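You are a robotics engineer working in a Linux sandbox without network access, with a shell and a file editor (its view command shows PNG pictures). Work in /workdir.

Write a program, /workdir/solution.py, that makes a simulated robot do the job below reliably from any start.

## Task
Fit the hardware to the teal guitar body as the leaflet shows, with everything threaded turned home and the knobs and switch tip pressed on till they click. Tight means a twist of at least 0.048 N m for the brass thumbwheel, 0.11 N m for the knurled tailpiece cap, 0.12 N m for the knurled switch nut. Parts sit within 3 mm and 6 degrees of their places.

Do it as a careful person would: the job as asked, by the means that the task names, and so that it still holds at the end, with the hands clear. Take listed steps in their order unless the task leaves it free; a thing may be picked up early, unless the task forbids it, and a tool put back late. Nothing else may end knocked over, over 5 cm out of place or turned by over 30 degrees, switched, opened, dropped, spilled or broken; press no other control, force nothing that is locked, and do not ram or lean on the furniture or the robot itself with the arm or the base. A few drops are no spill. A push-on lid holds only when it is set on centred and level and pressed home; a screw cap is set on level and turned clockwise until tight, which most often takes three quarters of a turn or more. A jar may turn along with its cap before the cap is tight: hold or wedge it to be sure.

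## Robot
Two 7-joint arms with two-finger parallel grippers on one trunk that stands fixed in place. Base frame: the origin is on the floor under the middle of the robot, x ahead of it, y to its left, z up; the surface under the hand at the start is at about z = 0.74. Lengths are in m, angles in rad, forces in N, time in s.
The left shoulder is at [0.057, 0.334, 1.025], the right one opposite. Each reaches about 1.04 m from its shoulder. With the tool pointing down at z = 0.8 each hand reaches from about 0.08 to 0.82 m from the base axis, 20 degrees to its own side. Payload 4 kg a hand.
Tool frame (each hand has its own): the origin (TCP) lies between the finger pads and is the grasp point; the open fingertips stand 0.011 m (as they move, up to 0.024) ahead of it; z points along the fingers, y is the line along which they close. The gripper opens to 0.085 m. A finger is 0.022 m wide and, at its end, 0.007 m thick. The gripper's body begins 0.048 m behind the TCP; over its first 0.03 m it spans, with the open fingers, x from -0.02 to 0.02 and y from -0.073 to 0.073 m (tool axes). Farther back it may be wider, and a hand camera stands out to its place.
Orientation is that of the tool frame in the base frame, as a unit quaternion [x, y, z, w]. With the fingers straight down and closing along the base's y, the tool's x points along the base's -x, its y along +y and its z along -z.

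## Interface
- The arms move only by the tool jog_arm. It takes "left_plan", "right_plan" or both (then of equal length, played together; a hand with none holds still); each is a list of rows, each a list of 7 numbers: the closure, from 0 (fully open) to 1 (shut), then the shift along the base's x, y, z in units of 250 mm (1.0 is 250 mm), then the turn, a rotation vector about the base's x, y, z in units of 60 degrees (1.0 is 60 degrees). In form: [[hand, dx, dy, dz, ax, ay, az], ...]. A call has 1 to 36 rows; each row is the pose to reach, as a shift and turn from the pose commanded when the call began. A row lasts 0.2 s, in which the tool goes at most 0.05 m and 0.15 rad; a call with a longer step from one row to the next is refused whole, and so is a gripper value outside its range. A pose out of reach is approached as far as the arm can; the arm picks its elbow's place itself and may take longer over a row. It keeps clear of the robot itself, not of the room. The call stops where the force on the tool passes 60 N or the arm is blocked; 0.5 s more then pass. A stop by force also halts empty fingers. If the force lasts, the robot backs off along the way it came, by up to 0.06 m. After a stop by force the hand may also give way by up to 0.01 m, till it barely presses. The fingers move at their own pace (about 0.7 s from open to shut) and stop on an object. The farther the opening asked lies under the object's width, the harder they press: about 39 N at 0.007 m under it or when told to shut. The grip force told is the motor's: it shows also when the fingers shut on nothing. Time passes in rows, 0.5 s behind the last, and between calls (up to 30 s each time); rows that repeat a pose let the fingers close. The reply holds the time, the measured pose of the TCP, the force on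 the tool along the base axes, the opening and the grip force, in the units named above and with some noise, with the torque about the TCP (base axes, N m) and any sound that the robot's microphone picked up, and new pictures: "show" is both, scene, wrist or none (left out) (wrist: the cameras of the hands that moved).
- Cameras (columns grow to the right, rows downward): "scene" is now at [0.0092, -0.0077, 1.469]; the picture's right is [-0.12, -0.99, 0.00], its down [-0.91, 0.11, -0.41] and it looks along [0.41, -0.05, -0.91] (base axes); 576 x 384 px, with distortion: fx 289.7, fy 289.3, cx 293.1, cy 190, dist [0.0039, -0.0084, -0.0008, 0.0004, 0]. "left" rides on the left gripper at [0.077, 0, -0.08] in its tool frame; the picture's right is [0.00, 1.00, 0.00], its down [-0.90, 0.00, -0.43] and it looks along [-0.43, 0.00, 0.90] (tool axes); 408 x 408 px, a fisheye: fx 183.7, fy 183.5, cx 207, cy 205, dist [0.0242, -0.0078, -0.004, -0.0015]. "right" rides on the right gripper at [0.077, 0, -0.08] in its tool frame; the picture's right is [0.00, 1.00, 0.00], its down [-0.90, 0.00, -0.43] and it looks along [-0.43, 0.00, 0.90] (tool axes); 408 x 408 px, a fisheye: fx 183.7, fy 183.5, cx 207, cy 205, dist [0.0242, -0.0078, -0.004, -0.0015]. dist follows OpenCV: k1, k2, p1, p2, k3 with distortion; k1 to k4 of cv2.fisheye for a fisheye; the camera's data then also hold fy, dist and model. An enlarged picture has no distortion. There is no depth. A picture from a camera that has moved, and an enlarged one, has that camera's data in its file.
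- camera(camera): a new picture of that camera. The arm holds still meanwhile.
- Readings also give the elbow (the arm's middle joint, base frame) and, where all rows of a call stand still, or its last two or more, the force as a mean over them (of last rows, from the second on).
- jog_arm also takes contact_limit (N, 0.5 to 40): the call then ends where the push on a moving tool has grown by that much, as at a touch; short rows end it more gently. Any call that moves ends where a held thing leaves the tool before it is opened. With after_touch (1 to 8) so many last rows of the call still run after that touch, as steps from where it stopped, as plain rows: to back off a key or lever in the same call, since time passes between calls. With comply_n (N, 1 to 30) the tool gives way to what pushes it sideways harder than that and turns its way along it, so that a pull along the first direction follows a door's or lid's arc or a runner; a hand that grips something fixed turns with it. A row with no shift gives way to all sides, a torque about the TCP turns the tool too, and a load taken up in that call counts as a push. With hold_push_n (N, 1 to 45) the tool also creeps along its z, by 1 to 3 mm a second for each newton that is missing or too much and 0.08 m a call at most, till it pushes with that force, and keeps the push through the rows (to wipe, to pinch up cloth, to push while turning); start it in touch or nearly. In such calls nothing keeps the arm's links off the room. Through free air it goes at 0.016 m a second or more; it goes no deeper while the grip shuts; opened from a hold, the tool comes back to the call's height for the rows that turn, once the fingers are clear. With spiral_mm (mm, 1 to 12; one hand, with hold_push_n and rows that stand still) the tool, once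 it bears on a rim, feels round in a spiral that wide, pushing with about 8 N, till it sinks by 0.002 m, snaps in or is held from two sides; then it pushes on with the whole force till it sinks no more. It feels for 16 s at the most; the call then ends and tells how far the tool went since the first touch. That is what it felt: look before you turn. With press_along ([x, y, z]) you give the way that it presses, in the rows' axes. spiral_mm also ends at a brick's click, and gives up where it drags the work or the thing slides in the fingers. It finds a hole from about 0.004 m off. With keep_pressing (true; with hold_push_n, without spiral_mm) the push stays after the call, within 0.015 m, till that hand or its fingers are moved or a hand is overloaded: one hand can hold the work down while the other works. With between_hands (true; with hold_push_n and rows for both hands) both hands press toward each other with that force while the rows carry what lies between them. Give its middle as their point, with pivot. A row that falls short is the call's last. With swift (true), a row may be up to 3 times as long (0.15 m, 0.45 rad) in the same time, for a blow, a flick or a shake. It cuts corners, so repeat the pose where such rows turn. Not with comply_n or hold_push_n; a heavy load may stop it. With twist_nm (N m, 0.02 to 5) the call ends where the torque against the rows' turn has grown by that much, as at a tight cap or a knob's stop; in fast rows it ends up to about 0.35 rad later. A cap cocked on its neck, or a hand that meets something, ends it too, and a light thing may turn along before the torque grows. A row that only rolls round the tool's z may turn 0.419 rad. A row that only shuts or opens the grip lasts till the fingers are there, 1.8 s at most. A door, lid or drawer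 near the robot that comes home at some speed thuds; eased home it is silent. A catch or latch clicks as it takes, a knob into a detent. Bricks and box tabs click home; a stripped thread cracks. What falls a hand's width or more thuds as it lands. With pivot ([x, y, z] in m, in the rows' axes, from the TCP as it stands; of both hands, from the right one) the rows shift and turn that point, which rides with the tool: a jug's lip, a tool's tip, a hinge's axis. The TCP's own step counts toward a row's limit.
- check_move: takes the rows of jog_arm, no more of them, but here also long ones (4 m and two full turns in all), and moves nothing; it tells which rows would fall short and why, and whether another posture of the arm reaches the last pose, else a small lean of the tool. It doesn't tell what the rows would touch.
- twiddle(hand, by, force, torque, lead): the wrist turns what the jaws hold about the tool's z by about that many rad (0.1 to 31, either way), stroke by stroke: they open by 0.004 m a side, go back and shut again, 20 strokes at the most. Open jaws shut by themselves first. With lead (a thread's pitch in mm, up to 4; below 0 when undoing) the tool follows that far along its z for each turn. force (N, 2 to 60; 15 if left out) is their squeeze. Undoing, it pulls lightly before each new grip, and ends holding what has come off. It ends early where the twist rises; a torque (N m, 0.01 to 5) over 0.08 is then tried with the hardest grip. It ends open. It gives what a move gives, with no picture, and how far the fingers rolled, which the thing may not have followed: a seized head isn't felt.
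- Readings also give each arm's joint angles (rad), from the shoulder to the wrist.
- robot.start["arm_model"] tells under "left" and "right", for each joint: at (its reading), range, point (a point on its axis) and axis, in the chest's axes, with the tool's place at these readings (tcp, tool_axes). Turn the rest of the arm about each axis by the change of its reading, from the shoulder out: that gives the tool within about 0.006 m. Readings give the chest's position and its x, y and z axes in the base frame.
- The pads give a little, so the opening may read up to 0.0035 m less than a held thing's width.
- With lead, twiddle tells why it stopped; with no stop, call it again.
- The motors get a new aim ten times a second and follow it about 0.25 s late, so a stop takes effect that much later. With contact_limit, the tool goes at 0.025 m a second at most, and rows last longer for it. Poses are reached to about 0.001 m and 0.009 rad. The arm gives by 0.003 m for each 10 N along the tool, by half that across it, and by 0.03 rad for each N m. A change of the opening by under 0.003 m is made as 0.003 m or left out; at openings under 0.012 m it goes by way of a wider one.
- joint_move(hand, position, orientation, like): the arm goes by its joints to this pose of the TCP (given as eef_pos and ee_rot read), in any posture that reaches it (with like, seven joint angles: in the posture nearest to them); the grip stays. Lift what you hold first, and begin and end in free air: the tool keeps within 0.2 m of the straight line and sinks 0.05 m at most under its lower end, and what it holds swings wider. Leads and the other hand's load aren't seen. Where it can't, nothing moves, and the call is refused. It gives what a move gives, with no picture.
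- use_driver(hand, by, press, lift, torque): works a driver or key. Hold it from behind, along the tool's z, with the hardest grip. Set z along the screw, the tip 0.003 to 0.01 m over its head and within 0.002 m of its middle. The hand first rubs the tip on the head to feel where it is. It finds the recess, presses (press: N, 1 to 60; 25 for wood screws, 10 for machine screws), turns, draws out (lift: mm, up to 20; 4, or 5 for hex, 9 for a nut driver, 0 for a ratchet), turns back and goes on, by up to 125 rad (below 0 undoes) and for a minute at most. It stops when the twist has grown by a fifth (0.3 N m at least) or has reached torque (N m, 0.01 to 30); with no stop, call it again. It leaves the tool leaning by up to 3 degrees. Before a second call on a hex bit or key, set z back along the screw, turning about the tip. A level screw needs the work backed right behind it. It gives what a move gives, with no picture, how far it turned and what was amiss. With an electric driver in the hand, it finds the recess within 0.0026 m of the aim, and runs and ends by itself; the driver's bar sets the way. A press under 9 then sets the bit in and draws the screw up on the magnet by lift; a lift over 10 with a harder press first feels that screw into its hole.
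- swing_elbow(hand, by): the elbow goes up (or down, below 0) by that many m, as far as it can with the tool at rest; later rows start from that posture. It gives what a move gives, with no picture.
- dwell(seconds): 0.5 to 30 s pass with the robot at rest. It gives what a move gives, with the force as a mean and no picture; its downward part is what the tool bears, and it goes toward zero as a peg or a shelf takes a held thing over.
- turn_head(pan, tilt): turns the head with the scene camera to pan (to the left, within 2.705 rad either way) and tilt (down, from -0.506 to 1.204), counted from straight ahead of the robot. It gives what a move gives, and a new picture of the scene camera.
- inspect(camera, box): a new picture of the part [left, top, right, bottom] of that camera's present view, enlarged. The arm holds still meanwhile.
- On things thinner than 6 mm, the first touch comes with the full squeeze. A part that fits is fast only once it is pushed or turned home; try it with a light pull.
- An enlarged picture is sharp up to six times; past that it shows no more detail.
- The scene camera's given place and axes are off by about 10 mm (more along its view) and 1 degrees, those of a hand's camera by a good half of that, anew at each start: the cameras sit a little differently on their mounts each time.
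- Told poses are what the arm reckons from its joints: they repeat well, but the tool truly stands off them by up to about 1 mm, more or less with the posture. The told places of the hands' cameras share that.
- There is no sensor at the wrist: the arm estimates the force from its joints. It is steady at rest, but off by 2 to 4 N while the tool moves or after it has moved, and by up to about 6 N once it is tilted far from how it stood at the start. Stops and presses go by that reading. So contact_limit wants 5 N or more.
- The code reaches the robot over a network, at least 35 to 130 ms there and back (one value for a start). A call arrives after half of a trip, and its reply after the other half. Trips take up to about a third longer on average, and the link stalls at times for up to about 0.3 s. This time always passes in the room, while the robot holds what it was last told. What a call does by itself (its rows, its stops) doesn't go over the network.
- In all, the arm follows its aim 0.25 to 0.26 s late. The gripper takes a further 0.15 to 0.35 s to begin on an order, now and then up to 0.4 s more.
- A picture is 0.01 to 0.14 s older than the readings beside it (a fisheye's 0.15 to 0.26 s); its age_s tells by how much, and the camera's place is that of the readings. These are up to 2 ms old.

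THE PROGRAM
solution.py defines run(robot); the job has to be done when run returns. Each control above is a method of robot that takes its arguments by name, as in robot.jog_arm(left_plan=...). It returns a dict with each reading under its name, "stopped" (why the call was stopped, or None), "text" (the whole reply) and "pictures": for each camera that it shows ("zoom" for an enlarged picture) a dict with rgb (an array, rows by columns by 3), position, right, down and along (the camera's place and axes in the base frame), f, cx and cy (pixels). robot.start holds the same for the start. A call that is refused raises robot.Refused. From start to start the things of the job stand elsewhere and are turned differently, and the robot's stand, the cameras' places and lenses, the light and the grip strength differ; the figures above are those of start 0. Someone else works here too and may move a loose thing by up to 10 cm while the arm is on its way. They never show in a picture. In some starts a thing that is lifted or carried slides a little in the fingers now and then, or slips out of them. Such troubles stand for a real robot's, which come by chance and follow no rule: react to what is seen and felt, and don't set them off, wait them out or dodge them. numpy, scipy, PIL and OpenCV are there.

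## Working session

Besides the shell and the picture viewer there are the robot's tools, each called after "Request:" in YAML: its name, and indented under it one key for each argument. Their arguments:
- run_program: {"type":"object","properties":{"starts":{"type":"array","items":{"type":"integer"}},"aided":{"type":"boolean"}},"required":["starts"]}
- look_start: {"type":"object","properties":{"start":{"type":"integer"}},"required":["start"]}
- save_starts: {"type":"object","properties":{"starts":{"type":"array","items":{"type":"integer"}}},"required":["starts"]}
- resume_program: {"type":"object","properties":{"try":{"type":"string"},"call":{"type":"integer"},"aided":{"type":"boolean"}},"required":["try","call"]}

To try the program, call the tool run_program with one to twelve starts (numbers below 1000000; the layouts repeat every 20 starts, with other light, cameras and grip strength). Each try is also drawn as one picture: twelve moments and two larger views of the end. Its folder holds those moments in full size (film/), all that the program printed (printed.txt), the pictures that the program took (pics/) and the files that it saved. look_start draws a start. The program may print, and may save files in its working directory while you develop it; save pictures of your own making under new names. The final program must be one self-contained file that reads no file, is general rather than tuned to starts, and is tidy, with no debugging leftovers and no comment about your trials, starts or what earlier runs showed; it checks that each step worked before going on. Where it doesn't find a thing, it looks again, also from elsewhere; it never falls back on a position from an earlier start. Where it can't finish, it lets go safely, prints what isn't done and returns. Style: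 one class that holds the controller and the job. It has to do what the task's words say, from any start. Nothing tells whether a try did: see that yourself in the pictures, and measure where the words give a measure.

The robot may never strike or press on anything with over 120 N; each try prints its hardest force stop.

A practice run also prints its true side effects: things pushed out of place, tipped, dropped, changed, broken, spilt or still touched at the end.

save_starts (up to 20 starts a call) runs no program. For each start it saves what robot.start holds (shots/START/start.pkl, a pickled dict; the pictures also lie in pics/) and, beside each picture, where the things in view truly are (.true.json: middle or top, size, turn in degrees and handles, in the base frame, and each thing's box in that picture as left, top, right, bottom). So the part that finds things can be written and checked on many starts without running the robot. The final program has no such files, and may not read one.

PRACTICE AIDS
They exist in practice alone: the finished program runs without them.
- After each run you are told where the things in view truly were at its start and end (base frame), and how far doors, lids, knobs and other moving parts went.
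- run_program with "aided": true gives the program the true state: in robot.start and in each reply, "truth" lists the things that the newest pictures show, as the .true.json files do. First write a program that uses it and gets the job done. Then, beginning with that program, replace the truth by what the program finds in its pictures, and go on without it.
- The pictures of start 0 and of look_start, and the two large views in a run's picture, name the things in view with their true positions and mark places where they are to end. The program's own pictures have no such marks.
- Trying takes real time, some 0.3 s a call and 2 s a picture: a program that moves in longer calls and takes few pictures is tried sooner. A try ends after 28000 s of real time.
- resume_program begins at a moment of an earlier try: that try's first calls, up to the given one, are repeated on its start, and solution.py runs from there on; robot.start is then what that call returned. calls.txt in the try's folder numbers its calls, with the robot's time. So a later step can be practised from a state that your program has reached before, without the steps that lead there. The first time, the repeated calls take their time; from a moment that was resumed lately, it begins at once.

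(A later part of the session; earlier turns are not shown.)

```bash
cd /workdir; cat src/motion.py
```

```text
# ---------------------------------------------------------------- the arms and their holds

HANDS = ("left", "right")
SIDE = {"left": 1, "right": -1}
SHOULDER = {"left": np.array([57.0, 334.0, 1025.0]), "right": np.array([57.0, -334.0, 1025.0])}
UPPER_ARM, FOREARM, WRIST = 421.0, 314.0, 309.0
DOWN = spin(x=math.pi)
FULL_OPEN = 85.0
LEAST_BITE = 3.9
NUDGE = 20.0
EASY_POSTURE = [0.0, 0.35, 0.0, 1.6, 0.0, 1.25, 0.0]
CAMERA_MOUNT = shift(77, 0, -80) @ spin(y=-0.4451) @ spin(z=math.pi / 2)


def told_pose(readings, hand):
    return pose(1000 * np.array(readings[hand + "_eef_pos"]), Rotation.from_quat(readings[hand + "_ee_rot"]).as_rotvec())


def upright(p, yaw=0.0, lean=0.0):
    """The tool pointing down at p, its camera toward `yaw`; a lean above 0 brings the camera lower."""
    return placed(spin(z=yaw) @ spin(y=lean) @ DOWN, p)


def split_yaw(T):
    """A tool's yaw, and the turn that then tips it from straight down."""
    q = Rotation.from_matrix((T @ DOWN)[:3, :3]).as_quat()
    yaw = wrap(2 * math.atan2(q[2], q[3]))
    return yaw, turn_of(spin(z=-yaw) @ T @ DOWN)


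def easy_yaw(hand, p):
    """The yaw that leaves the wrist's last joint in the middle of its range."""
    return heading(p - SHOULDER[hand]) - 0.3 * SIDE[hand]


def to_wrist(hand, T):
    return T[:3, 3] - WRIST * T[:3, 2] - SHOULDER[hand]


def within_reach(hand, T, spare=0.0):
    """T, moved toward the shoulder or away from it till the arm is neither stretched out, folded up nor bolt upright."""
    reach = to_wrist(hand, T)
    least, most = (leg(stretch, reach[2]) for stretch in (270 + spare, 730 - spare))
    least = max(least, 63 + leg(FOREARM, leg(UPPER_ARM, 63) - reach[2]))
    return shift(*(reach[:2] * (np.clip(norm(reach[:2]), least, most) / norm(reach[:2]) - 1))) @ T


def strain(hand, T):
    """How awkward a pose of the tool is for the arm."""
    reach = to_wrist(hand, T)
    stretch = norm(reach)
    if not 275 < stretch < 726:
        return math.inf
    out = reach / stretch
    over = UP - out * out[2]
    cos = (stretch ** 2 + FOREARM ** 2 - UPPER_ARM ** 2) / (2 * stretch * FOREARM)
    forearm = (cos * out - math.sqrt(1 - cos ** 2) * over / norm(over)) @ T[:3, :3]
    bend, wound = math.acos(np.clip(forearm[2], -1, 1)), abs(wrap(heading(forearm) + 0.3 * SIDE[hand]))
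    return (0.3 * max(stretch - 700, 0) + 0.05 * max(340 - stretch, 0) + 0.3 * wound + 8 * max(wound - 2.2, 0)
            + 12 * max(0.5 - bend, bend - 1.8, 0))


def righted(kind, T, up=UP):
    """The pose of a part that looks the same upside down, taken with its top toward `up`."""
    return upended(kind, T) if kind.flips and T[:3, 2] @ up < 0 else T


def landing(kind, in_hand, width, daring=1.0):
    """How best to lean a hand that sets a part down: the way up in the tool's frame, the tilt left, and a cost."""
    axis, length = in_hand[:3, 2], in_hand[:3, 0] * (not kind.round)
    start = unit(length * length[2] - UP)
    slant, way = math.acos(np.clip(axis @ start, -1, 1)), unit(axis - start * (axis @ start) + (1e-6, 0, 0))
    turns = np.linspace(0, min(slant, daring * np.interp(way[0], (-0.9, -0.3, 0.3, 0.9), (0.52, 0.95, 0.95, 1.19))), 18)
    ups = np.outer(np.cos(turns), start) + np.outer(np.sin(turns), way)
    leans = np.arccos(np.clip(-ups[:, 2], -1, 1))
    corners = gripper_boxes(width + 3)[:, list(np.ndindex(2, 2, 2)), np.arange(3)].reshape(-1, 3)
    falls = np.maximum((outline_of(kind, in_hand) @ ups.T).min(axis=0) - (corners @ ups.T).min(axis=0) + 0.5, 0)
    tilts, topples = np.degrees(slant - turns), 173 - math.degrees(math.atan2(kind.span, kind.height))
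    costs = np.where(tilts <= kind.rights, 3 * tilts / kind.rights, np.where(tilts > topples, 70 - tilts / 8, 14 + np.abs(tilts - 90) / 8))
    costs += 1.5 * leans + 1.2 * falls
    best = costs.argmin()
    return Record(up=ups[best], tilt=tilts[best], fall=falls[best], cost=costs[best])


def faces_of(kind):
    """The pairs of walls that the pads can take: the turn that faces them, their span, half sizes and middle height."""
    (a, b), rise, middle = kind.half, (kind.wall[1] - kind.wall[0]) / 2, sum(kind.wall) / 2
    ends = [(spin(x=t), kind.height - 0.3, (a, b), kind.height / 2) for t in (math.pi / 2, -math.pi / 2) if rise > 2]
    if kind.round:
        return [(spin(z=t), kind.span, (0, rise), middle) for t in np.arange(24) * math.pi / 12] + ends
    faces = [(spin(z=t), kind.span, (a, rise), middle) for t in (0, math.pi)] + ends
    return faces + [(spin(z=t), 2 * a - 0.4, (b, rise), middle) for t in (math.pi / 2, -math.pi / 2) if a < 36]


def grasps_of(kind, T):
    """The ways to take a part from above, with their costs; a `direct` one lets it go straight to its place."""
    grasps = []
    for (face, span, halves, middle), quarter, pitch in itertools.product(faces_of(kind), range(4), (0, 12, -12, 24, -24, 36, -36)):
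        base, lean = shift(z=middle) @ face @ spin(y=quarter * math.pi / 2), spin(y=math.radians(pitch))
        finger = lean @ shift(z=tip_reach(span)) @ DOWN
        across, deep = halves[::-1] if quarter % 2 else halves
        rise = (T @ base @ finger)[2, :3]
        if rise[2] > -0.75 or (quarter and abs(rise[1]) > 0.5):
            continue
        direct, best = base[2, 2] > 0.9 and abs(pitch) <= 24, kind.bite if base[2, 2] > 0.9 else 8
        cost = 2 * max(-rise[0], 0) + abs(pitch) / (5 if direct else 24) + 2.5 * (span > 60)
        cost += kind.round * (12 * abs(rise[1]) + 14 * (span != kind.span))
        for along in (x for x in (0, 2, -2, 4, -4, 7, -7, 16, -16) if abs(x) <= across + 7 and (abs(x) != 2 or quarter)):
            brim = apply(base, [(np.clip(along + x, -across, across), 0, deep) for x in (-7, 7)])
            for bite in [best] + [b for b in (9, 7, 5, 4, 3, 2.2, 1.6) if b < best - 0.3]:
                hold = base @ shift(along, 0, deep - bite) @ finger
                overlap = tip_reach(span) - apply(inverse(hold), brim)[:, 2].min()
                if overlap < LEAST_BITE:
                    break
                price = cost + abs(along) / 8 + 0.5 * max(abs(along) - across, 0) + 0.3 * (best - bite) + 8 / bite - 8 / best
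                price += 1.5 * max(5 - overlap, 0) + (0 if direct else 10 + landing(kind, inverse(hold), span).cost)
                grasps += [Record(tool=T @ hold, widths=(span + 2 * gap, span), squeeze=0, direct=direct, cost=price + more)
                           for gap, more in ((5, 0), (2.2, 1.5))]
    return grasps


def between_pads(kind, T):
    """A part's pose in the tool's frame once the pads have squared and centred it."""
    middle, axes = middle_of(kind, T) * (1, 0, 1), T[:3, :3]
    if kind.round and abs(axes[1, 2]) < 0.8:
        turn = np.cross(axes[:, 2], axes[:, 2] * (1, 0, 1))
    else:
        face = axes[:, np.abs(axes[1]).argmax()]
        turn = np.cross(face, (0, np.sign(face[1]), 0))
    return placed(pose(turn=turn) @ T, middle) @ shift(z=-kind.height / 2)


class Setback(Exception):
    """A step didn't come out as it should."""


class GuitarJob:
    """Drives the robot and does the job."""

    def __init__(self, robot):
        self.robot, self.state = robot, robot.start
        self.fisheye = {h: lens_of(robot.start["pictures"][h]) for h in HANDS}
        self.mount, self.correction = dict.fromkeys(HANDS, CAMERA_MOUNT), dict.fromkeys(HANDS, np.eye(4))
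        self.bias = {h: np.zeros(3) for h in HANDS}
        self.aim = {h: self.tool(h) for h in HANDS}
        self.closure, self.held = dict.fromkeys(HANDS, 0.0), dict.fromkeys(HANDS)
        self.moved_at, self.clicks, self.balks = -1.0, 0, 0
        self.working, self.cramped = set(HANDS), set()
        self.table = 740.0
        self.body, self.nudged = shift(470, 40, self.table + BODY_HEIGHT), np.zeros(3)
        self.boards, self.fixtures, self.mirages, self.dropped = {}, [], [], None
        self.seats = leaflet_steps()
        self.parts = [Record(kind=seat.kind, pose=None, last_pose=None, in_hand=None, sided=False, misses=0, searches=0, tried=[])
                      for seat in self.seats]

    # ------------------------------------------------------------ moving

    def call(self, name, **arguments):
        try:
            return getattr(self.robot, name)(**arguments)
        except self.robot.Refused as refusal:
            raise Setback(f"the robot refused a call: {refusal}") from refusal

    def act(self, name, **arguments):
        self.state = self.call(name, **arguments)
        self.moved_at = self.state["time"]
        self.clicks += any(line.startswith("heard") and "snap" in line for line in self.state["text"].splitlines())
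        self.note_reply(name)
        return self.state["stopped"]

    def rest(self, seconds=0.5):
        self.state = self.call("dwell", seconds=seconds)

    def tool(self, hand):
        return shift(*self.bias[hand]) @ told_pose(self.state, hand)

    def width(self, hand):
        return 1000 * self.state[hand + "_width"]

    def jog(self, hand, poses, closures=None, **options):
        """Plays poses as rows, which count from the pose last aimed at. Tells why it was stopped, if it was."""
        start = self.aim[hand]
        rows = [[closure, *((T[:3, 3] - start[:3, 3]) / 250), *(turn_of(T @ inverse(start)) * 3 / math.pi)]
                for T, closure in zip(poses, closures or [self.closure[hand]] * len(poses))]
        stopped = self.act("jog_arm", **{hand + "_plan": rows}, **options)
        self.aim[hand] = self.tool(hand) if stopped else poses[-1]
        if stopped and self.held[hand] and not self.holding(hand):
            raise Setback(f"the {self.held[hand].kind.name} slipped out of the fingers")
        return stopped

    def feel(self, hand, goal, step=2.5, tries=3, limit=6.0):
        """Goes straight toward a pose, slowly, till something pushes back. Tells how far short the tool stays.

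        The force reading is rough, so a stop far short of the pose is believed only if the tool gets no farther.
        """
        start = self.aim[hand]
        way = goal[:3, 3] - start[:3, 3]
        count = min(max(math.ceil(norm(way) / step), math.ceil(norm(turn_of(goal @ inverse(start))) / 0.03), 1), 36)
        stopped = self.jog(hand, [between(start, goal, (i + 1) / count) for i in range(count)], contact_limit=limit)
        short = float((goal[:3, 3] - self.tool(hand)[:3, 3]) @ unit(way))
        if stopped and "row's line" in stopped:
            self.aim[hand] = between(goal, start, short / max(norm(way), 1e-6))
        return self.feel(hand, goal, step, tries - 1, limit) if tries > 1 and 3.5 < short < norm(way) - 1.5 else short

    def path(self, hand, goals, pace):
        """Eased rows through the goals, turning the way round that keeps the wrist off its stops."""
        here = self.aim[hand]
        yaw, tip = split_yaw(here)
        wound = easy_yaw(hand, here[:3, 3]) - SIDE[hand] * self.state[hand + "_joint angles"][6]
        knots = [np.r_[here[:3, 3], wound + wrap(yaw - wound), tip]]
        for T in goals:
            yaw, tip = split_yaw(T)
            centre = knots[-1][3] if abs(wrap(yaw - knots[-1][3])) < 0.15 else easy_yaw(hand, T[:3, 3])
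            knots.append(np.r_[T[:3, 3], centre + wrap(yaw - centre), tip])
        knots = np.array(knots)
        steps = np.diff(knots, axis=0)
        turns = np.abs(steps[:, 3]) + np.linalg.norm(steps[:, 4:], axis=1)
        marks = np.r_[0, np.cumsum(np.maximum(np.linalg.norm(steps[:, :3], axis=1) / (47 * pace), turns / 0.14) + 1e-6)]
        count = math.ceil(marks[-1] + 0.9) if marks[-1] > 0.3 else 1
        speeds = np.minimum(1, 0.55 * np.minimum(np.arange(count) + 1, count - np.arange(count)))
        along = np.cumsum(speeds) / speeds.sum() * marks[-1]
        rows = np.column_stack([np.interp(along, marks, column) for column in knots.T])
        return [placed(spin(z=row[3]) @ pose(turn=row[4:]) @ DOWN, row[:3]) for row in rows]

    def move(self, hand, *goals, pace=1.0):
        """Goes through free air."""
        poses = self.path(hand, goals, pace)
        while poses:
            count = next((i for i, T in enumerate(poses[:36]) if norm(turn_of(T @ inverse(self.aim[hand]))) > 2.8), 36)
            stopped = self.jog(hand, poses[:count])
            if stopped:
                raise Setback(f"the {hand} arm was stopped: {stopped}")
            poses = poses[count:]
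        miss = self.tool(hand) @ inverse(self.aim[hand])
        off = norm(self.tool(hand)[:3, 3] - self.aim[hand][:3, 3]) + 100 * norm(turn_of(miss))
        self.aim[hand] = between(self.aim[hand], self.tool(hand), 0.5 if off < 5 else 1)
        if off > 15:
            self.cramped.add(hand)
            raise Setback(f"the {hand} arm fell {off:.0f} mm short")

    def open_to(self, hand, width):
        """Sets the opening that the fingers take with the next move."""
        self.closure[hand] = float(np.clip(1 - width / FULL_OPEN, 0, 1))

    def grip(self, hand, width):
        self.open_to(hand, width)
        self.jog(hand, [self.aim[hand]])

    def holding(self, hand):
        part = self.held[hand]
        if part is None or self.state[hand + "_grasp_force"] < 1.2:
            return False
        return (6 if part.kind is PAD else part.span - 3) < self.width(hand) < part.span + 2.4

    # ------------------------------------------------------------ keeping clear

    def prisms(self, skip):
        """What stands on the bench: outlines, their heights, and the extra berth that each is given."""
        found = [prism(outline_of_solids(BOARD, T)) for T in self.boards.values()] + self.fixtures
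        found += [prism(outline_of_solids(CABINET, shift(*T[:3, 3]))) for hand, T in self.boards.items() if hand == "right"]
        found += [(apply(self.body, rim)[:, :2], self.body[2, 3] - depth, 3.0) for rim, depth in ((FACE, 0), (OUTLINE, POCKET_DEPTH))]
        found += [prism(outline_of_solids([s], self.body), 1.5) for s in FITTINGS]
        return found + [prism(outline_of(p.kind, p.pose)) for p in self.parts if p.pose is not None and p is not skip]

    def headroom(self, clouds, margins, skip=None):
        """For each margin, how high each cloud of points stands over whatever is on the bench within it."""
        spots = np.vstack(clouds)[:, :2]
        low, prisms, rooms = spots.min(axis=0), sorted(self.prisms(skip), key=lambda entry: entry[1]), []
        cells = [tuple(np.round(cloud[:, :2] - low).astype(int).T) for cloud in clouds]
        for margin in margins:
            relief = np.full(np.ceil(spots.max(axis=0) - low).astype(int) + 1, self.table, np.float32)
            for outline, top, berth in prisms:
                corners = [np.int32((outline - low)[:, ::-1] * 8)]
                cv2.fillPoly(relief, corners, float(top), shift=3)
                cv2.polylines(relief, corners, True, float(top), max(int(2 * (margin + berth)), 1), shift=3)
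            rooms.append([(cloud[:, 2] - relief[cell]).min() for cloud, cell in zip(clouds, cells)])
        return np.array(rooms)

    def bulk(self, hand):
        """Points on a hand and on what it holds, in the tool's frame."""
        held = self.held[hand]
        if held is None:
            return gripper_skin(FULL_OPEN * (1 - self.closure[hand]))
        return np.vstack([gripper_skin(held.span), outline_of(held.kind, held.in_hand)])

    def raised(self, hand, T, room, margin=8.0):
        """T, or as far above it as gives the hand and its load that much room below."""
        return shift(z=max(room - self.headroom([apply(T, self.bulk(hand))], [margin]).min(), 0)) @ T

    def travel(self, hand, goal):
        """Goes up, across and down to a pose, over all that stands on the way."""
        here, bulk = self.aim[hand], self.bulk(hand)
        floor = max(here[2, 3], goal[2, 3])
        ends = [placed(T, (*T[:2, 3], floor)) for T in (here, goal)]
        clouds = [apply(T, bulk[::3]) for T in ends + self.path(hand, ends, 0.4)[::2] if abs(T[2, 3] - floor) < 1]
        far = norm(goal[:2, 3] - here[:2, 3]) > 130 or norm(turn_of(goal @ inverse(here))) > 0.2
        rise = max((25 if far else 10) - self.headroom(clouds, [20 if far else 6]).min(), 0)
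        self.move(hand, *(within_reach(hand, shift(z=rise) @ T) for T in ends), goal)
        self.lift_elbow(hand)

    def carry(self, hand, goal):
        """Takes a held part to a pose, slowly and low over whatever it passes, so that it can't fall far."""
        here, bulk = self.aim[hand], self.bulk(hand)
        poses = [here] + [within_reach(hand, T, 3) for T in self.path(hand, [goal], 0.25)]
        spots = np.array([T[:3, 3] for T in poses])
        room = 13 + self.held[hand].kind.half[0] / 6
        needs = spots[:, 2] + room - self.headroom([apply(T, bulk) for T in poses], [14])[0]
        along = np.cumsum(np.r_[0, np.linalg.norm(np.diff(spots[:, :2], axis=0), axis=1) + 3])
        heights = (needs - 0.8 * np.abs(along - along[:, None])).max(axis=1)
        self.move(hand, *(within_reach(hand, placed(T, (*T[:2, 3], z))) for T, z in zip(poses, heights)), goal, pace=0.5)
        self.lift_elbow(hand)

    def lift_elbow(self, hand):
        """Brings an elbow that has sagged back up, away from what stands on the bench."""
        reach = to_wrist(hand, self.tool(hand))
        out, along = unit(reach), (norm(reach) ** 2 + UPPER_ARM ** 2 - FOREARM ** 2) / (2 * norm(reach))
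        sag = SHOULDER[hand][2] + along * out[2] + leg(UPPER_ARM, along) * norm(out[:2]) - 1000 * self.state[hand + "_elbow"][2]
        if sag > 45:
            self.act("swing_elbow", hand=hand, by=min(sag - 15, 200) / 1000)
            self.note("elbow lifted", sag, self.state[hand + "_joint angles"], self.tool(hand)[:3, 3] - self.aim[hand][:3, 3])
            self.aim[hand] = self.tool(hand)

    def back_off(self, hand, distance=25.0):
        """Draws the hand back and up, keeping the pads in their planes, even if it has to be started twice."""
        goal = within_reach(hand, self.aim[hand] @ shift(distance * self.aim[hand][2, 0], 0, -distance))
        if self.jog(hand, self.path(hand, [goal], 0.25)):
            self.move(hand, goal, pace=0.25)

    def choose(self, hand, options, skip=None):
        """The cheapest of some poses of the tool in which the hand fits among the things, open as wide as each says."""
        for option in options:
            option.cost += strain(hand, option.tool)
        options, best = sorted(options, key=lambda option: option.cost), Record(cost=math.inf)
        skins = {widths: np.vstack([gripper_skin(w) for w in widths]) for widths in {option.widths for option in options}}
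        while options and options[0].cost < best.cost:
            some, options = options[:80], options[80:]
            rooms = self.headroom([apply(option.tool, skins[option.widths]) for option in some], (0.5, 1.5, 3, 6), skip)
            cramp = np.array([[6], [3], [1], [0]]) + np.where(rooms > -1.2, 3 * np.maximum(-rooms, 0), np.inf)
            for option, cost in zip(some, cramp.min(axis=0)):
                option.cost += cost
            best = min([best] + some, key=lambda option: option.cost)
        return best if best.cost < math.inf else None

    def park(self, hand):
        self.travel(hand, upright((420, self.body[1, 3] * 0.5 + SIDE[hand] * 440, self.table + 280)))
        self.working.discard(hand)

    def unwind(self, hand):
        """If an arm has got into an odd posture, takes it into an easy one."""
        angles = self.state[hand + "_joint angles"]
        if hand in self.cramped or abs(angles[0]) > 1.9 or angles[1] < -0.3 or angles[5] < 0:
            spot = np.array([450, self.body[1, 3] * 0.5 + SIDE[hand] * 250, self.table + 300])
            high = within_reach(hand, upright((*self.aim[hand][:2, 3], spot[2]), split_yaw(self.aim[hand])[0]), 20)
            self.jog(hand, self.path(hand, [shift(z=40) @ self.aim[hand], high], 0.6))
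            self.cramped.discard(hand)
            if self.tool(hand)[2, 3] > self.table + 200:
                orientation = Rotation.from_matrix(upright(spot, easy_yaw(hand, spot))[:3, :3]).as_quat()
                self.act("joint_move", hand=hand, position=(spot / 1000).tolist(), orientation=orientation.tolist(), like=EASY_POSTURE)
                self.note("unwound", angles, self.state[hand + "_joint angles"])
            self.aim[hand] = self.tool(hand)

    def take_turn(self, hand):
        """Gets the other hand out of the way."""
        for other in self.working - {hand}:
            self.unwind(other)
            self.park(other)
        self.working.add(hand)
        self.unwind(hand)
```

```bash
cd /workdir; cat src/see.py
```

```text
    # ------------------------------------------------------------ looking

    def camera(self, hand):
        return self.tool(hand) @ CAMERA_MOUNT @ inverse(self.correction[hand])

    def look(self, hand, points=None, margin=8.0):
        """A picture from a hand's camera at rest, enlarged to the points if any are given."""
        if self.state["time"] - self.moved_at < 0.4:
            self.rest()
        if points is None:
            picture = self.call("camera", camera=hand)["pictures"][hand]
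        else:
            seen, size = apply(inverse(self.camera(hand)), np.atleast_2d(points)), np.array(self.fisheye[hand].size)
            pixels = np.clip(project(self.fisheye[hand], seen), 0, size)
            pad = margin * self.fisheye[hand].fx / np.linalg.norm(seen, axis=1).min()
            half = np.clip(np.ptp(pixels, axis=0).max() / 2 + pad, 34, 140)
            middle = np.clip((pixels.min(axis=0) + pixels.max(axis=0)) / 2, half, size - half)
            box = [int(round(v)) for v in (*(middle - half), *(middle + half))]
            picture = self.call("inspect", camera=hand, box=box)["pictures"]["zoom"]
        image, grain = prepare(picture["rgb"])
        tool = camera_pose(picture) @ inverse(self.mount[hand])
        told, change = tool @ CAMERA_MOUNT, tool[:3, 3] - self.tool(hand)[:3, 3]
        self.bias[hand] += change
        self.aim[hand] = shift(*change) @ self.aim[hand]
        return Record(stop=self.moved_at, told=told, tool=tool, camera=told @ inverse(self.correction[hand]), body=self.body,
                      width=self.width(hand), lens=lens_of(picture), rgb=picture["rgb"], image=image, grain=grain)

    def station(self, hand, eye, yaw=0.0, lean=0.0):
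        """Takes a hand's camera to `eye`, or as near as there is reach and room."""
        T = upright((0, 0, 0), yaw, lean)
        T = within_reach(hand, placed(T, np.array(eye, float) - apply(T, CAMERA_MOUNT[:3, 3])), 30)
        self.travel(hand, within_reach(hand, self.raised(hand, T, 15), 10))

    def views_round(self, hand, points, yaw, margin=8.0):
        """Enlarged views of some points from two places, the tool pointing down with that yaw."""
        middle, views = (points.min(axis=0) + points.max(axis=0)) / 2, []
        for offset in ((-28, 50, 190), (12, -50, 190)):
            self.station(hand, middle + apply(spin(z=yaw), offset), yaw)
            views.append(self.look(hand, points, margin))
        return views

    def glimpse_body(self, view):
        """Lays the body's outline over what is teal in a wide picture: its pose and how well it fits."""
        cell, camera = 4.0, view.camera
        x, y = np.meshgrid(np.arange(100, 1000, cell), np.arange(-600, 600, cell), indexing="ij")
        pixels = project(view.lens, apply(inverse(camera), np.dstack([x, y, np.full(x.shape, self.table + 38)])))
        r, g, b = (sample(view.image, pixels) + 3).transpose(2, 0, 1)
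        teal = np.clip((g / r - 1.15) / 0.25, 0, 1) * (b < 1.2 * g) * in_frame(view.lens, pixels)
        best = 0.0, None
        for yaw in np.radians(np.arange(0, 360, 3)):
            corners = apply(spin(z=yaw), OUTLINE)[:, 1::-1] / cell + 65
            shape = cv2.fillPoly(np.zeros((131, 131), np.float32), [np.int32(corners * 16)], 1.0, shift=4)
            template = (2 * shape - cv2.dilate(shape, np.ones((11, 11), np.uint8))) / shape.sum()
            match = cv2.filter2D(teal.astype(np.float32), -1, template, borderType=cv2.BORDER_CONSTANT)
            i = np.unravel_index(match.argmax(), match.shape)
            if match[i] > best[0]:
                best = match[i], shift(x[i], y[i], self.table + BODY_HEIGHT) @ spin(z=yaw)
        return best

    def find_body(self, hand):
        for eye in ((480, 40, 1150), (420, 200, 1180), (420, -120, 1180), (620, 40, 1180)):
            self.station(hand, eye)
            share, T = self.glimpse_body(self.look(hand))
            if share > 0.55:
                return self.move_body(T)
        raise Setback("the guitar body wasn't found")

    def find_mount(self, hand):
        """Finds where the robot tells the camera to be on the hand. Half a turn from the start, the readings' offset cancels."""
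        start, offsets = self.robot.start, []
        self.station(hand, apply(self.body, (55, -60, 230)), split_yaw(told_pose(start, hand))[0] + math.pi)
        self.rest(1.0)
        for readings, pictures in ((start, start), (self.state, self.call("camera", camera=hand))):
            usual = camera_pose(pictures["pictures"][hand]) @ inverse(CAMERA_MOUNT)
            offsets.append(-apply(inverse(usual), told_pose(readings, hand)[:3, 3]))
        self.mount[hand] = shift(*np.mean(offsets, axis=0)) @ CAMERA_MOUNT
        self.note("mount", offsets)

    def calibrate(self, hand):
        """Finds how the camera truly sits on the hand, from its own fingers and from the body's fittings."""
        fingers, views = [], []
        stops = (((55, -60, 230), 0.0, 85), ((110, 110, 290), 0.0, 50), ((-20, 50, 200), -0.9 * SIDE[hand], 16))
        for i, (eye, yaw, width) in enumerate(stops):
            self.open_to(hand, width)
            self.station(hand, apply(self.body, eye), yaw)
            self.rest(1.0)
            points, tangents = finger_edges(self.width(hand))
            view = self.look(hand, apply(self.tool(hand), points), 12)
            fingers.append(Record(view=view, points=points, tangents=tangents, chain=["camera", inverse(CAMERA_MOUNT)]))
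            for x, y, half in ((0, -105, 72), (-40, 5, 72), (-45, 122, 82)):
                views.append((self.look(hand, apply(self.body, (x, y, 0)), half), f"stop {i}"))
        priors = {"camera": (np.eye(4), [8] * 3 + [0.012] * 3)}
        found = {"camera": best_move(fingers, {"camera": np.eye(4)}, "camera", [np.eye(4)], lattice(15, 15, 18, 1.5), 1.0)}
        found = adjust(fingers, found, priors, (2, 1.5, 1, 0.7, 0.5))
        self.correction[hand] = found["camera"]

        def sightings():
            for view, _ in views:
                view.camera = view.told @ inverse(found["camera"])
            seen = [sight(view, BODY, found["body"], step=2.0) for view, _ in views]
            for s, (view, stop) in zip(seen, views):
                s.chain = ["camera", inverse(view.told), stop, "body"]
            return seen

        found.update({stop: np.eye(4) for _, stop in views}, body=self.body)
        turns = [spin(z=a) for a in np.radians(np.arange(-4.5, 4.6, 1.5))]
        found["body"] = best_move(sightings(), found, "body", turns, lattice(15, 15, 6, 3.0), 2.0)
        priors["body"] = (found["body"], [5, 5, 5, 1e-4, 1e-4, 0.05])
        found = adjust(fingers + sightings(), found, priors, (5, 4, 3, 2, 2, 1.5))
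        priors.update({stop: (np.eye(4), [0.1] * 3 + [1e-6] * 3) for _, stop in views})
        seen = sightings()
        found = adjust(fingers + seen, found, priors, (1.5, 1, 0.7, 0.5, 0.5))
        self.note("calibrated", hand, twist_of(found["camera"]) * [1, 1, 1, 200, 200, 200], twist_of(found["body"]), support(fingers, found), support(seen, found), [found[f"stop {i}"][:3, 3] for i in range(3)])
        if min(support(fingers, found), support(seen, found)) < 0.35:
            raise Setback(f"the {hand} camera couldn't be calibrated")
        self.correction[hand], self.body = found["camera"], found["body"]
        self.table = self.body[2, 3] - BODY_HEIGHT

    def move_body(self, T):
        """Takes a new pose for the body, and for all that is fitted to it."""
        for seat in self.seats:
            if seat.part:
                seat.part.pose = T @ inverse(self.body) @ seat.part.pose
        self.body = T

    def fitted(self, skip=None):
        return [(seat.kind.solids, seat.part.pose) for seat in self.seats if seat.part and seat is not skip]

    def fit_body(self, views, spot, radius, search, others=()):
        """The body's pose as the things round one spot on it give it, and how well the views bear it out."""
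        centre = self.body @ shift(*spot[:2])
        things = [(BODY, self.body)] + (self.fitted() if radius > 100 else [])

        def sightings(at):
            moved = at @ inverse(centre)
            covers = [(solids, moved @ T) for solids, T in self.fitted()]
            seen = []
            for view, (solids, T) in itertools.product(views, things):
                s = sight(view, solids, moved @ T, ("body", inverse(centre) @ T), 1.0 + radius // 100,
                          [*others, *covers] if solids is BODY else [*others, (BODY, moved @ self.body)])
                near = np.linalg.norm(apply(inverse(centre) @ T, s.points)[:, :2], axis=1) < radius
                s.points, s.tangents = s.points[near], s.tangents[near]
                seen.append(s)
            return seen

        seen, coarse = sightings(centre), search > 8
        turns = [spin(z=a) for a in np.radians(np.arange(-4.5, 4.6, 1.5) if coarse else [0])]
        start = best_move(seen, {"body": centre}, "body", turns, lattice(search, search, 0, 2 if coarse else 0.5), 1.5 if coarse else 0.3)
        priors = {"body": (start, [3, 3, 0.7, 1e-5, 1e-5, 0.03 if coarse else 0.003])}
        found = adjust(seen, {"body": start}, priors, (3, 2, 1.5) if coarse else (1.5, 1))
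        seen = sightings(found["body"])
        found = adjust(seen, found, priors, (1, 0.7, 0.5))
        return found["body"] @ inverse(centre) @ self.body, support(seen, found)

    def refind_body(self, hand):
        self.find_body(hand)
        views = []
        for eye in ((55, -60, 290), (20, 90, 290)):
            self.station(hand, apply(self.body, eye))
            views += [self.look(hand, apply(self.body, (-30, y, 0)), 105) for y in (-70, 100)]
        body, fit = self.fit_body(views, np.zeros(2), 250, 16)
        self.note("body refound", twist_of(body), fit)
        self.show("body", views, [(BODY, body)])
        if fit < 0.3:
            raise Setback("the guitar body wasn't made out")
        self.move_body(body)

    def survey(self, hand, low, high, height=370.0):
        """Enlarged pictures of a rectangle of the bench from three places above it."""
        counts = np.ceil((high - low) / 175 - 0.05).astype(int)
        size, views = (high - low) / counts, []
        for offset in ((0.055, -0.26), (0.055, 0.26), (-0.16, 0)):
            self.station(hand, (*((low + high) / 2 + height * np.array(offset)), self.table + height))
            for cell in np.ndindex(*counts):
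                corners = [(*(low + size * np.add(cell, c)), self.table + 12) for c in np.ndindex(2, 2)]
                views.append(self.look(hand, corners, 3))
        return views

    def side_of(self, hand):
        """The stretch of bench beside the body that holds a hand's parts."""
        near, far = (200, 510) if hand == "left" else (-545, -215)
        return self.body[:2, 3] + (-200, near), self.body[:2, 3] + (315, far)

    def floors(self, spot=None):
        over_body = spot is not None and beyond_rim(self.body, spot) < 130
        return [self.table, self.table + BOARD_HEIGHT] + [self.body[2, 3]] * over_body

    def possible(self, kind, T):
        """Whether a part could be there: borne by something, in nothing else, and not taken for one there before."""
        filling, middle = filling_of(kind, T), middle_of(kind, T)
        taken = inside(BODY, apply(inverse(self.body), filling), 0.5) * 2.5
        for part in self.parts:
            if part.pose is not None:
                taken += inside(part.kind.solids, apply(inverse(part.pose), filling), 0.5)
        errors = sum(other is kind and norm(middle - spot) < 5 for other, spot in self.mirages)
        return taken.mean() < 0.25 and errors < 2 and self.headroom([outline_of(kind, T)], [3]).min() < 11

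    def as_it_fell(self, part, T):
        """Which way up a part is that looks the same either way, judging by the way in which it has toppled."""
        if part.sided:
            axis = part.last_pose[:3, 2]
            return righted(part.kind, T, axis - 0.05 * UP * (axis @ (middle_of(part.kind, T) - middle_of(part.kind, part.last_pose))))
        return righted(part.kind, T, UP + 0.3 * unit(T[:3, 3] - self.boards[part.kind.hand][:3, 3]))

    def seek(self, chart, views, parts, floors, effort=0, least=0.38):
        """Gives those parts their poses that a survey shows."""
        for found in find_parts(chart, views, [part.kind for part in parts], floors, self.possible, effort, least):
            part = next(part for part in parts if part.kind is found.kind and part.pose is None)
            part.pose = self.as_it_fell(part, found.pose)
            self.note("found", part.kind.name, middle_of(part.kind, part.pose), "tilt", math.degrees(tilt_of(part.pose)), "fit", found.support, "effort", effort)

    def take_stock(self, hand):
        """Finds the board, the parts and the rag on one side."""
        low, high = self.side_of(hand)
        self.open_to(hand, FULL_OPEN)
        views = self.survey(hand, low, high)
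        chart = chart_of(views, low - 15, high + 15, self.table + 14)
        board, fit = find_board(chart, views, self.table)
        if fit < 0.3:
            raise Setback(f"the {hand} board wasn't found")
        self.boards[hand] = placed(board, (*board[:2, 3], self.table))
        self.fixtures += find_rag(views, low, high + (150, 0), self.table)
        self.seek(chart, views, [part for part in self.parts if part.kind.hand == hand and part.pose is None], self.floors())
        self.show("stock", views, [(p.kind.solids, p.pose) for p in self.parts if p.pose is not None and p.kind.hand == hand])

    def search(self, hand, part):
        """Looks for a part round where it was last seen, then farther, then all over; less fussily each time."""
        centre, height = self.body[:2, 3], 370 - 30 * (part.misses % 3)
        areas = [(*self.side_of(hand), height, 1), (centre + (-200, -20), centre + (230, 230), height, 1),
                 (centre + (-200, -230), centre + (230, 20), height, 1)]
        if part.last_pose is not None:
            spot = middle_of(part.kind, part.last_pose)[:2]
            areas = [(spot - r, spot + r, h, 2) for r, h in ((85, 270), (170, 340))] + areas
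        self.open_to(hand, FULL_OPEN)
        for low, high, height, most in areas:
            views = self.survey(hand, low, high, height)
            chart = chart_of(views, low - 15, high + 15, self.table + 14)
            for effort in range(1, most + 1):
                if part.pose is None:
                    self.seek(chart, views, [part], self.floors((low + high) / 2), effort, max(0.63 - 0.08 * part.searches, 0.38))
            self.show("search", views, [(part.kind.solids, part.pose)] * (part.pose is not None))
            if part.pose is not None:
                return
        self.dropped = part
        part.misses += 1
        part.searches += 1
        raise Setback(f"the {part.kind.name} wasn't found")
```

```bash
cd /workdir; cat src/grasp.py
```

```text
    # ------------------------------------------------------------ picking up and setting down

    def plan_grasp(self, hand, part):
        """The best grasp of a part as it lies, other than those that have led nowhere."""
        grasps = grasps_of(part.kind, part.pose)
        for grasp, tried in itertools.product(grasps, part.tried):
            if norm(grasp.tool[:3, 3] - tried[:3, 3]) < 6 and np.vdot(grasp.tool[:3, :3], tried[:3, :3]) > 2.9:
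                grasp.cost += 3
        return self.choose(hand, grasps, part)

    def lose(self, part):
        if part.pose is not None:
            part.last_pose = part.pose
        part.pose = None

    def locate(self, part, views, search):
        """Brings a loose part's pose up to date from close views, or gives it up as lost."""
        kind, floors = part.kind, floors_for(part.kind, self.floors(part.pose[:3, 3]))
        centre = shift(*middle_of(kind, part.pose))
        link = inverse(centre) @ part.pose
        seen = [sight(view, kind.solids, part.pose, ("thing", link), 2.0) for view in views]
        turns = [spin(z=a) for a in np.radians(np.arange(-12, 13, 3) if tilt_of(link) > 0.3 or not kind.round else [0])]
        moved = best_move(seen, {"thing": centre}, "thing", turns, lattice(search, search, 2, 1.0), 0.8) @ link
        near = [z for z in floors if abs(z - outline_of(kind, part.pose)[:, 2].min()) < 12] or floors
        others = [(p.kind.solids, p.pose) for p in self.parts if p is not part and p.pose is not None
                  and norm(p.pose[:3, 3] - centre[:3, 3]) < kind.half[0] + p.kind.half[0] + 5]
        pose, fit = max((settle(kind, T, views, near, others) for T in (part.pose, moved)), key=lambda found: found[1])
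        pose, fit = rock(kind, pose, fit, views, others)
        self.note("examined", kind.name, middle_of(kind, pose), middle_of(kind, pose) - centre[:3, 3], "tilt", math.degrees(tilt_of(pose)), "fit", fit, "colour", off_colour(kind, colour_of(kind, pose, views)))
        self.show("examine", views, [(kind.solids, pose)])
        fit -= 0.25 * off_colour(kind, colour_of(kind, pose, views))
        if fit < max(0.62 - 0.06 * part.searches, 0.45):
            self.mirages.append((kind, centre[:3, 3]))
            self.dropped = part
            part.misses += 1
            self.lose(part)
            raise Setback(f"the {kind.name} isn't where it was expected")
        part.last_pose = part.pose if part.sided else part.last_pose
        part.pose = self.as_it_fell(part, pose)

    def give_up(self, part, grasp, why):
        part.misses += 1
        part.tried.append(grasp.tool)
        raise Setback(f"the {part.kind.name} {why}")

    def pick(self, hand, part):
        """Takes up a loose part. Tells whether it is held so that it can go straight to its place."""
        kind = part.kind
        grasp = self.plan_grasp(hand, part)
        yaw = split_yaw(grasp.tool)[0] if grasp and part.misses % 2 == 0 else easy_yaw(hand, part.pose[:3, 3]) + 0.8 * math.sin(2 * part.misses)
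        self.open_to(hand, grasp.widths[0] if grasp else FULL_OPEN)
        views = self.views_round(hand, outline_of(kind, part.pose), yaw, 12)
        self.locate(part, views, 9)
        grasp = self.plan_grasp(hand, part) or self.make_room(hand, part)
        if grasp is None:
            raise Setback(f"there was no room for the fingers at the {kind.name}")
        self.open_to(hand, grasp.widths[0])
        depth = tip_reach(grasp.widths[1]) - outline_of(kind, inverse(grasp.tool) @ part.pose)[:, 2].min()
        self.travel(hand, self.raised(hand, grasp.tool @ shift(z=-depth - 7), 3, 2))
        views = [self.look(hand, outline_of(kind, part.pose), 10)]
        pose, fit = max((fit_part(kind, part.pose, views, STEADY, (reach, reach * 0.7, 1.2, 0.7, 0.5)) for reach in (1.5, 3.5)),
                        key=lambda found: found[1])
        self.note("hover", middle_of(kind, pose) - middle_of(kind, part.pose), "fit", fit, "yaw, tip", split_yaw(grasp.tool), "cost", grasp.cost, grasp.widths, grasp.direct, "depth", depth)
        self.show("hover", views[-1:], [(kind.solids, pose)])
        if fit < 0.45 and any(norm(grasp.tool[:3, 3] - tried[:3, 3]) < 12 for tried in part.tried):
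            pose = part.pose
        elif fit < 0.45:
            self.give_up(part, grasp, "has moved")
        elif other_way_round(kind, pose, views):
            part.pose = upended(kind, pose)
            self.give_up(part, grasp, "lies the other way round")
        goal, part.pose = pose @ inverse(part.pose) @ grasp.tool, pose
        short = self.feel(hand, goal, 4)
        if short > max(min(depth / 3, 3), 1.8):
            self.give_up(part, grasp, "has something in the fingers' way")
        self.grip(hand, grasp.squeeze)
        self.note("gripped", self.width(hand), self.state[hand + "_grasp_force"], "short", short, twist_of(inverse(goal) @ self.tool(hand)) * [1, 1, 1, 57, 57, 57])
        part.in_hand, part.span = between_pads(kind, inverse(self.tool(hand)) @ pose), grasp.widths[1]
        self.held[hand], part.pose, part.last_pose = part, None, pose
        if not self.holding(hand):
            self.give_up(part, grasp, "was missed")
        if abs(middle_of(kind, pose)[2] - kind.height / 2 - self.table - BOARD_HEIGHT - STAND_HEIGHT) < 2 and kind.height < 7:
            self.fixtures.append(prism(apply(pose, kind.outline * (0.8, 0.8, 0))))
        self.move(hand, shift(z=10) @ self.aim[hand], pace=0.2)
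        return grasp.direct

    def fit_held(self, hand, view):
        """Finds how a part truly sits in the fingers. Tells how far that is from what was thought."""
        part = self.held[hand]
        kind, centre = part.kind, shift(*middle_of(part.kind, part.in_hand))
        link, solids = inverse(centre) @ part.in_hand, kind.solids
        if kind is PAD:
            solids = [block(*np.where(np.abs(part.in_hand[1, :2]) > 0.7, view.width / 2, kind.half), 0.5, 0, kind.wall[1])]

        def sighting(at):
            return [sight(view, solids, view.tool @ at @ link, (view.tool, "held", link), 1.0)]

        def fitted(start, spread):
            found = {"held": start}
            for reaches in ((2, 1.5), (1, 0.7, 0.5)):
                seen = sighting(found["held"])
                found = adjust(seen, found, {"held": (start, np.array(spread))}, reaches)
            return found["held"] @ link, support(seen, found)

        yaw = 1e-4 if kind.round else 0.005
        in_hand, fit = fitted(centre, [1, 0.3, 0.3, 0.003, 0.02, yaw])
        turns = [spin(y=a) for a in np.radians(np.arange(-40, 41, 5 if kind.round else 2.5))]
        slid = best_move(sighting(centre), {"held": centre}, "held", turns, lattice(14, 0, 10, 1.0), 0.6)
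        slid, slid_fit = fitted(slid, [3, 0.5, 3, 0.01, 0.1, 2 * yaw])
        self.note("in hand", middle_of(kind, in_hand) - centre[:3, 3], np.degrees(turn_of(in_hand @ inverse(part.in_hand))), fit, "| slid", middle_of(kind, slid) - centre[:3, 3], np.degrees(turn_of(slid @ inverse(part.in_hand))), slid_fit, "w", self.width(hand))
        if slid_fit > fit + 0.06 + 0.25 * norm(turn_of(slid @ inverse(in_hand))):
            in_hand, fit = slid, slid_fit
        self.show("held", [view], [(solids, view.tool @ in_hand)])
        if fit < 0.45:
            raise Setback(f"the {kind.name} wasn't made out in the fingers")
        change = np.linalg.norm(outline_of(kind, in_hand) - outline_of(kind, part.in_hand), axis=1).max()
        part.in_hand = in_hand
        return change

    def let_go(self, hand, gap=4.0):
        part = self.held[hand]
        part.pose = self.tool(hand) @ part.in_hand
        self.grip(hand, part.span + 2 * gap)
        self.held[hand] = None
        self.back_off(hand)

    def set_down(self, hand):
        """Puts the held part on a free spot of its board, as nearly upright as the hand can lean."""
        part, board = self.held[hand], self.boards[hand]
        kind, floor = part.kind, board[2, 3] + BOARD_HEIGHT
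        plan = landing(kind, part.in_hand, part.span, 0.6 ** max(self.balks - 1, 0))
        self.balks += 1
        turn = np.cross(plan.up, -UP)
        level = DOWN @ pose(turn=turn * math.acos(-plan.up[2]) / max(norm(turn), 1e-9))
        lying = level @ part.in_hand
        level = shift(*-middle_of(kind, lying)[:2], plan.fall - outline_of(kind, lying)[:, 2].min()) @ level
        spots = apply(board, lattice(120, 60, 0, 20.0) + (0, 0, BOARD_HEIGHT + 1))
        free = (self.headroom(list(spots[:, None]), kind.half[0] + np.arange(5, 50, 10)) > 0).sum(axis=0)
        costs = 3.0 * (5 - free) + 30 * (free == 0) + np.linalg.norm(spots - board[:3, 3], axis=1) / 60
        options = []
        for i, yaw in itertools.product(costs.argsort()[:30], np.arange(24) * math.pi / 12):
            tool = shift(*spots[i, :2], floor) @ spin(z=yaw) @ level
            turned = abs(wrap(heading((tool @ part.in_hand)[:3, 2]) - easy_yaw(hand, spots[i]))) * (plan.tilt > kind.rights)
            folded = max(370 - norm(to_wrist(hand, tool)), 0)
            options.append(Record(tool=tool, widths=(part.span + 3,), cost=costs[i] + 1.5 * turned + 0.08 * folded + 3 * (self.balks > 1) * math.sin(self.balks + yaw)))
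        spot = self.choose(hand, options)
        if spot is None:
            raise Setback(f"there is no room to set the {kind.name} down")
        self.note("setting down", kind.name, "lean", math.degrees(math.acos(-plan.up[2])), "tilt", plan.tilt, "fall", plan.fall, "yaw, tip", split_yaw(spot.tool), spot.tool[:3, 3], "cost", spot.cost)
        if plan.up[2] > -0.85:
            self.carry(hand, self.raised(hand, upright(spot.tool[:3, 3], split_yaw(spot.tool)[0]), 20))
        self.carry(hand, self.raised(hand, shift(z=12) @ spot.tool, 8, 2))
        self.feel(hand, shift(z=-0.8) @ spot.tool, 2, limit=15.0)
        self.note("touched down", self.tool(hand)[2, 3] - spot.tool[2, 3], self.state[hand + "_joint angles"], self.width(hand), self.state[hand + "_ft_force"])
        self.let_go(hand, 1.6 if abs(plan.up[1]) > 0.3 else 4)
        self.balks = 0
        if plan.up[2] > -0.7:
            self.cramped.add(hand)
        tilt = 0 if plan.tilt <= kind.rights else min(kind.rests, key=lambda rest: abs(rest - plan.tilt))
        part.pose = part.last_pose = lying_level(kind, part.pose, tilt, floor)

    def nudge_body(self, hand, spot, way):
        """Slides the body a little with the sides of the open fingers on its rim at a spot. Tells whether they had room."""
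        tips = (*spot[:2], self.table + 29 + tip_reach(50))
        options = [Record(tool=upright(tips - gap * way, heading(side * way)), widths=(50,), cost=gap / 4, gap=gap)
                   for side in (1, -1) for gap in (18, 22, 26)]
        start = self.choose(hand, options)
        if start is not None:
            self.open_to(hand, 50)
            self.travel(hand, self.raised(hand, start.tool, 5, 14))
            self.move(hand, start.tool, pace=0.2)
            self.move(hand, shift(*(start.gap - 11 + NUDGE) * way) @ start.tool, pace=0.06)
            self.note("nudged", self.state[hand + "_ft_force"], start.gap)
            self.nudged += NUDGE * way
            self.move_body(shift(*NUDGE * way) @ self.body)
            self.move(hand, start.tool, pace=0.3)
            self.refind_body(hand)
        return start is not None

    def drag(self, hand, part, step):
        """Slides a loose part over what it lies on, with the fingertips pressed on its top."""
        top = (*middle_of(part.kind, part.pose)[:2], outline_of(part.kind, part.pose)[:, 2].max() + tip_reach(12))
        tools, shares = [upright(top, yaw) for yaw in np.arange(12) * math.pi / 6], np.linspace(0, 1, int(norm(step) / 5) + 3)
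        sweep = [np.vstack([apply(T, gripper_skin(12)) + share * step for share in shares[::2]]) for T in tools]
        rooms = self.headroom(sweep, [3], part)[0]
        start = self.choose(hand, [Record(tool=T, widths=(12,), cost=0) for T, room in zip(tools, rooms) if room > 0], part)
        if start is None:
            part.misses += 1
            raise Setback(f"the {part.kind.name} can't be slid")
        self.open_to(hand, 12)
        self.travel(hand, self.raised(hand, start.tool, 6, 3))
        pressed = shift(z=-5.5) @ start.tool
        self.jog(hand, self.path(hand, [pressed], 0.08))
        self.jog(hand, [shift(*share * step) @ pressed for share in shares])
        self.note("dragged", step, self.tool(hand)[:3, 3] - start.tool[:3, 3] - step, self.state[hand + "_ft_force"])
        part.pose = shift(*step) @ part.pose
        self.back_off(hand)

    def ledges(self, spot):
        """Poses along the edges of the surface that bears a spot, with x pointing outward."""
        board = min(self.boards.values(), key=lambda T: norm(T[:3, 3] - spot))
        if spot[2] > self.body[2, 3] - POCKET_DEPTH / 2:
            edges = zip(apply(self.body, OUTLINE), apply(self.body, OUTLINE[1:]))
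        elif spot[2] > self.table + BODY_HEIGHT / 2:
            edges = [apply(self.body, POCKET_MOUTH)]
        elif spot[2] > self.table + BOARD_HEIGHT / 2:
            edges = [apply(board, np.c_[edge, (BOARD_HEIGHT,) * 2]) for edge in BOARD_EDGES]
        else:
            edges = [np.array([(board[0, 3] - BENCH_FRONT, spot[1] + y, self.table) for y in (200, -200)])]
        return [shift(*(a + share * (b - a))) @ spin(z=heading(b - a) - math.pi / 2)
                for a, b in edges for share in np.linspace(0, 1, int(norm(b - a) / 20) + 3)[1:-1]]

    def nearest_ledge(self, hand, part):
        """The edge to which a flat part is best slid, and the yaw of the tool that takes it there."""
        spot, ledges, options = part.pose[:3, 3], self.ledges(part.pose[:3, 3]), []
        ways = np.array([np.linspace(spot, ledge[:3, 3], 24) for ledge in ledges])
        ways[..., 2] = spot[2] + 1.5
        blocked = (self.headroom(list(ways.reshape(-1, 1, 3)), (14, 21), part) < 0).reshape(2, len(ledges), -1)
        for i, (ledge, share) in enumerate(zip(ledges, blocked.mean(axis=(0, 2)))):
            way = ledge[:3, 3] - spot
            cost = norm(way) * (0.05 + 3 * share) + 3 * (1 - unit(way) @ ledge[:3, 0]) + 3 * part.misses * math.sin(i * part.misses) ** 2
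            options += [Record(tool=upright(apply(ledge, (12, 0, 1 + tip_reach(38))), heading(side * ledge[:3, 0])),
                               widths=(38,), cost=cost, ledge=ledge, side=side) for side in (1, -1)]
        return self.choose(hand, options, part)

    def overhang(self, hand, part):
        """Slides a washer, which gives the pads no hold where it lies flat, out over an edge.

        Over a low edge it tips and can be taken as usual. At a high one it stays level: the grasp for that is given.
        """
        plan, level = self.nearest_ledge(hand, part), part.pose[2, 3]
        if plan is None:
            return None
        ledge, search = plan.ledge, 18 if plan.ledge[2, 3] < self.table + 1 else 6
        inset = -9 if abs(ledge[2, 3] - self.table - BOARD_HEIGHT) < 1 else 2.0
        self.note("ledge", ledge[:3, 3], heading(ledge[:3, 0]), plan.cost, plan.side)
        for _ in range(9):
            self.open_to(hand, 40)
            views = self.views_round(hand, outline_of(part.kind, part.pose), heading(plan.side * ledge[:3, 0]), 30)
            self.locate(part, views, 9)
            if tilt_of(part.pose) > 0.2 or abs(part.pose[2, 3] - level) > 4:
                return self.plan_grasp(hand, part)
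            step = (apply(ledge, (-search - 6, 0, 0)) - part.pose[:3, 3]) * (1, 1, 0)
            at = apply(inverse(ledge), part.pose[:3, 3])
            if at[0] > -search - 12 and abs(at[1]) < 12:
                (ledge, fit), search = fit_ledge(views, ledge @ shift(y=at[1]), search), 3
                at = apply(inverse(ledge), part.pose[:3, 3])
                self.note("ledge seen", ledge[:3, 3], heading(ledge[:3, 0]), "fit", fit, "washer at", at)
                self.show("ledge", views, [([block(20, 30, 0.5, -1, 0, at=(-20, 0), rims=[1], sides=False)], ledge)])
                if fit < 0.4:
                    raise Setback("the edge beside the washer wasn't made out")
                if inset > 0 and at[0] > -inset - 1.2:
                    spot = apply(ledge, (12.5 + 0.5 * (part.misses % 3), at[1], tip_reach(28) - 4))
                    return Record(tool=upright(spot, heading(plan.side * ledge[:3, 0])), widths=(38, 28), squeeze=25, direct=True, cost=0)
                step = ledge[:3, 0] * (-inset - at[0])
            self.drag(hand, part, step * min(1, 110 / norm(step)))
        return None

    def make_room(self, hand, part):
        """Deals with a part that the fingers can't get at, by shifting the body, a neighbour or the part itself."""
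        if part.kind is WASHER and tilt_of(part.pose) < 0.2:
            return self.overhang(hand, part)
        middle, outline = middle_of(part.kind, part.pose), outline_of(part.kind, part.pose)
        way = unit((self.body[:3, 3] - middle) * (1, 1, 0))
        if 0 < beyond_rim(self.body, middle) < 32 and norm(self.nudged + NUDGE * way) < 1.6 * NUDGE:
            rim = next(spot for spot in middle + np.outer(np.arange(500), way) if beyond_rim(self.body, spot) < 0)
            if self.nudge_body(hand, rim, way):
                return None
        part.misses += 1
        for other in sorted(self.loose(), key=lambda p: math.inf if p.pose is None else norm(p.pose[:3, 3] - middle)):
            if other is not part and other.pose is not None and norm(other.pose[:3, 3] - middle) < 40 + other.kind.half[0]:
                if self.plan_grasp(hand, other) and other.misses < 2:
                    other.misses += 1
                    self.pick(hand, other)
                    return self.set_down(hand)
        outline[:, 2] = outline[:, 2].min() + 2
        steps = [apply(spin(z=a), (r, 0, 0)) for r in (8, 16, 28) for a in np.arange(12) * math.pi / 6 + part.misses]
        free = (self.headroom([outline + step for step in steps], (1, 5, 10, 15, 20, 30), part) > 0).sum(axis=0)
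        return self.drag(hand, part, steps[free.argmax()])

    def loose(self):
        return [part for part in self.parts if not any(seat.part is part for seat in self.seats)]
```

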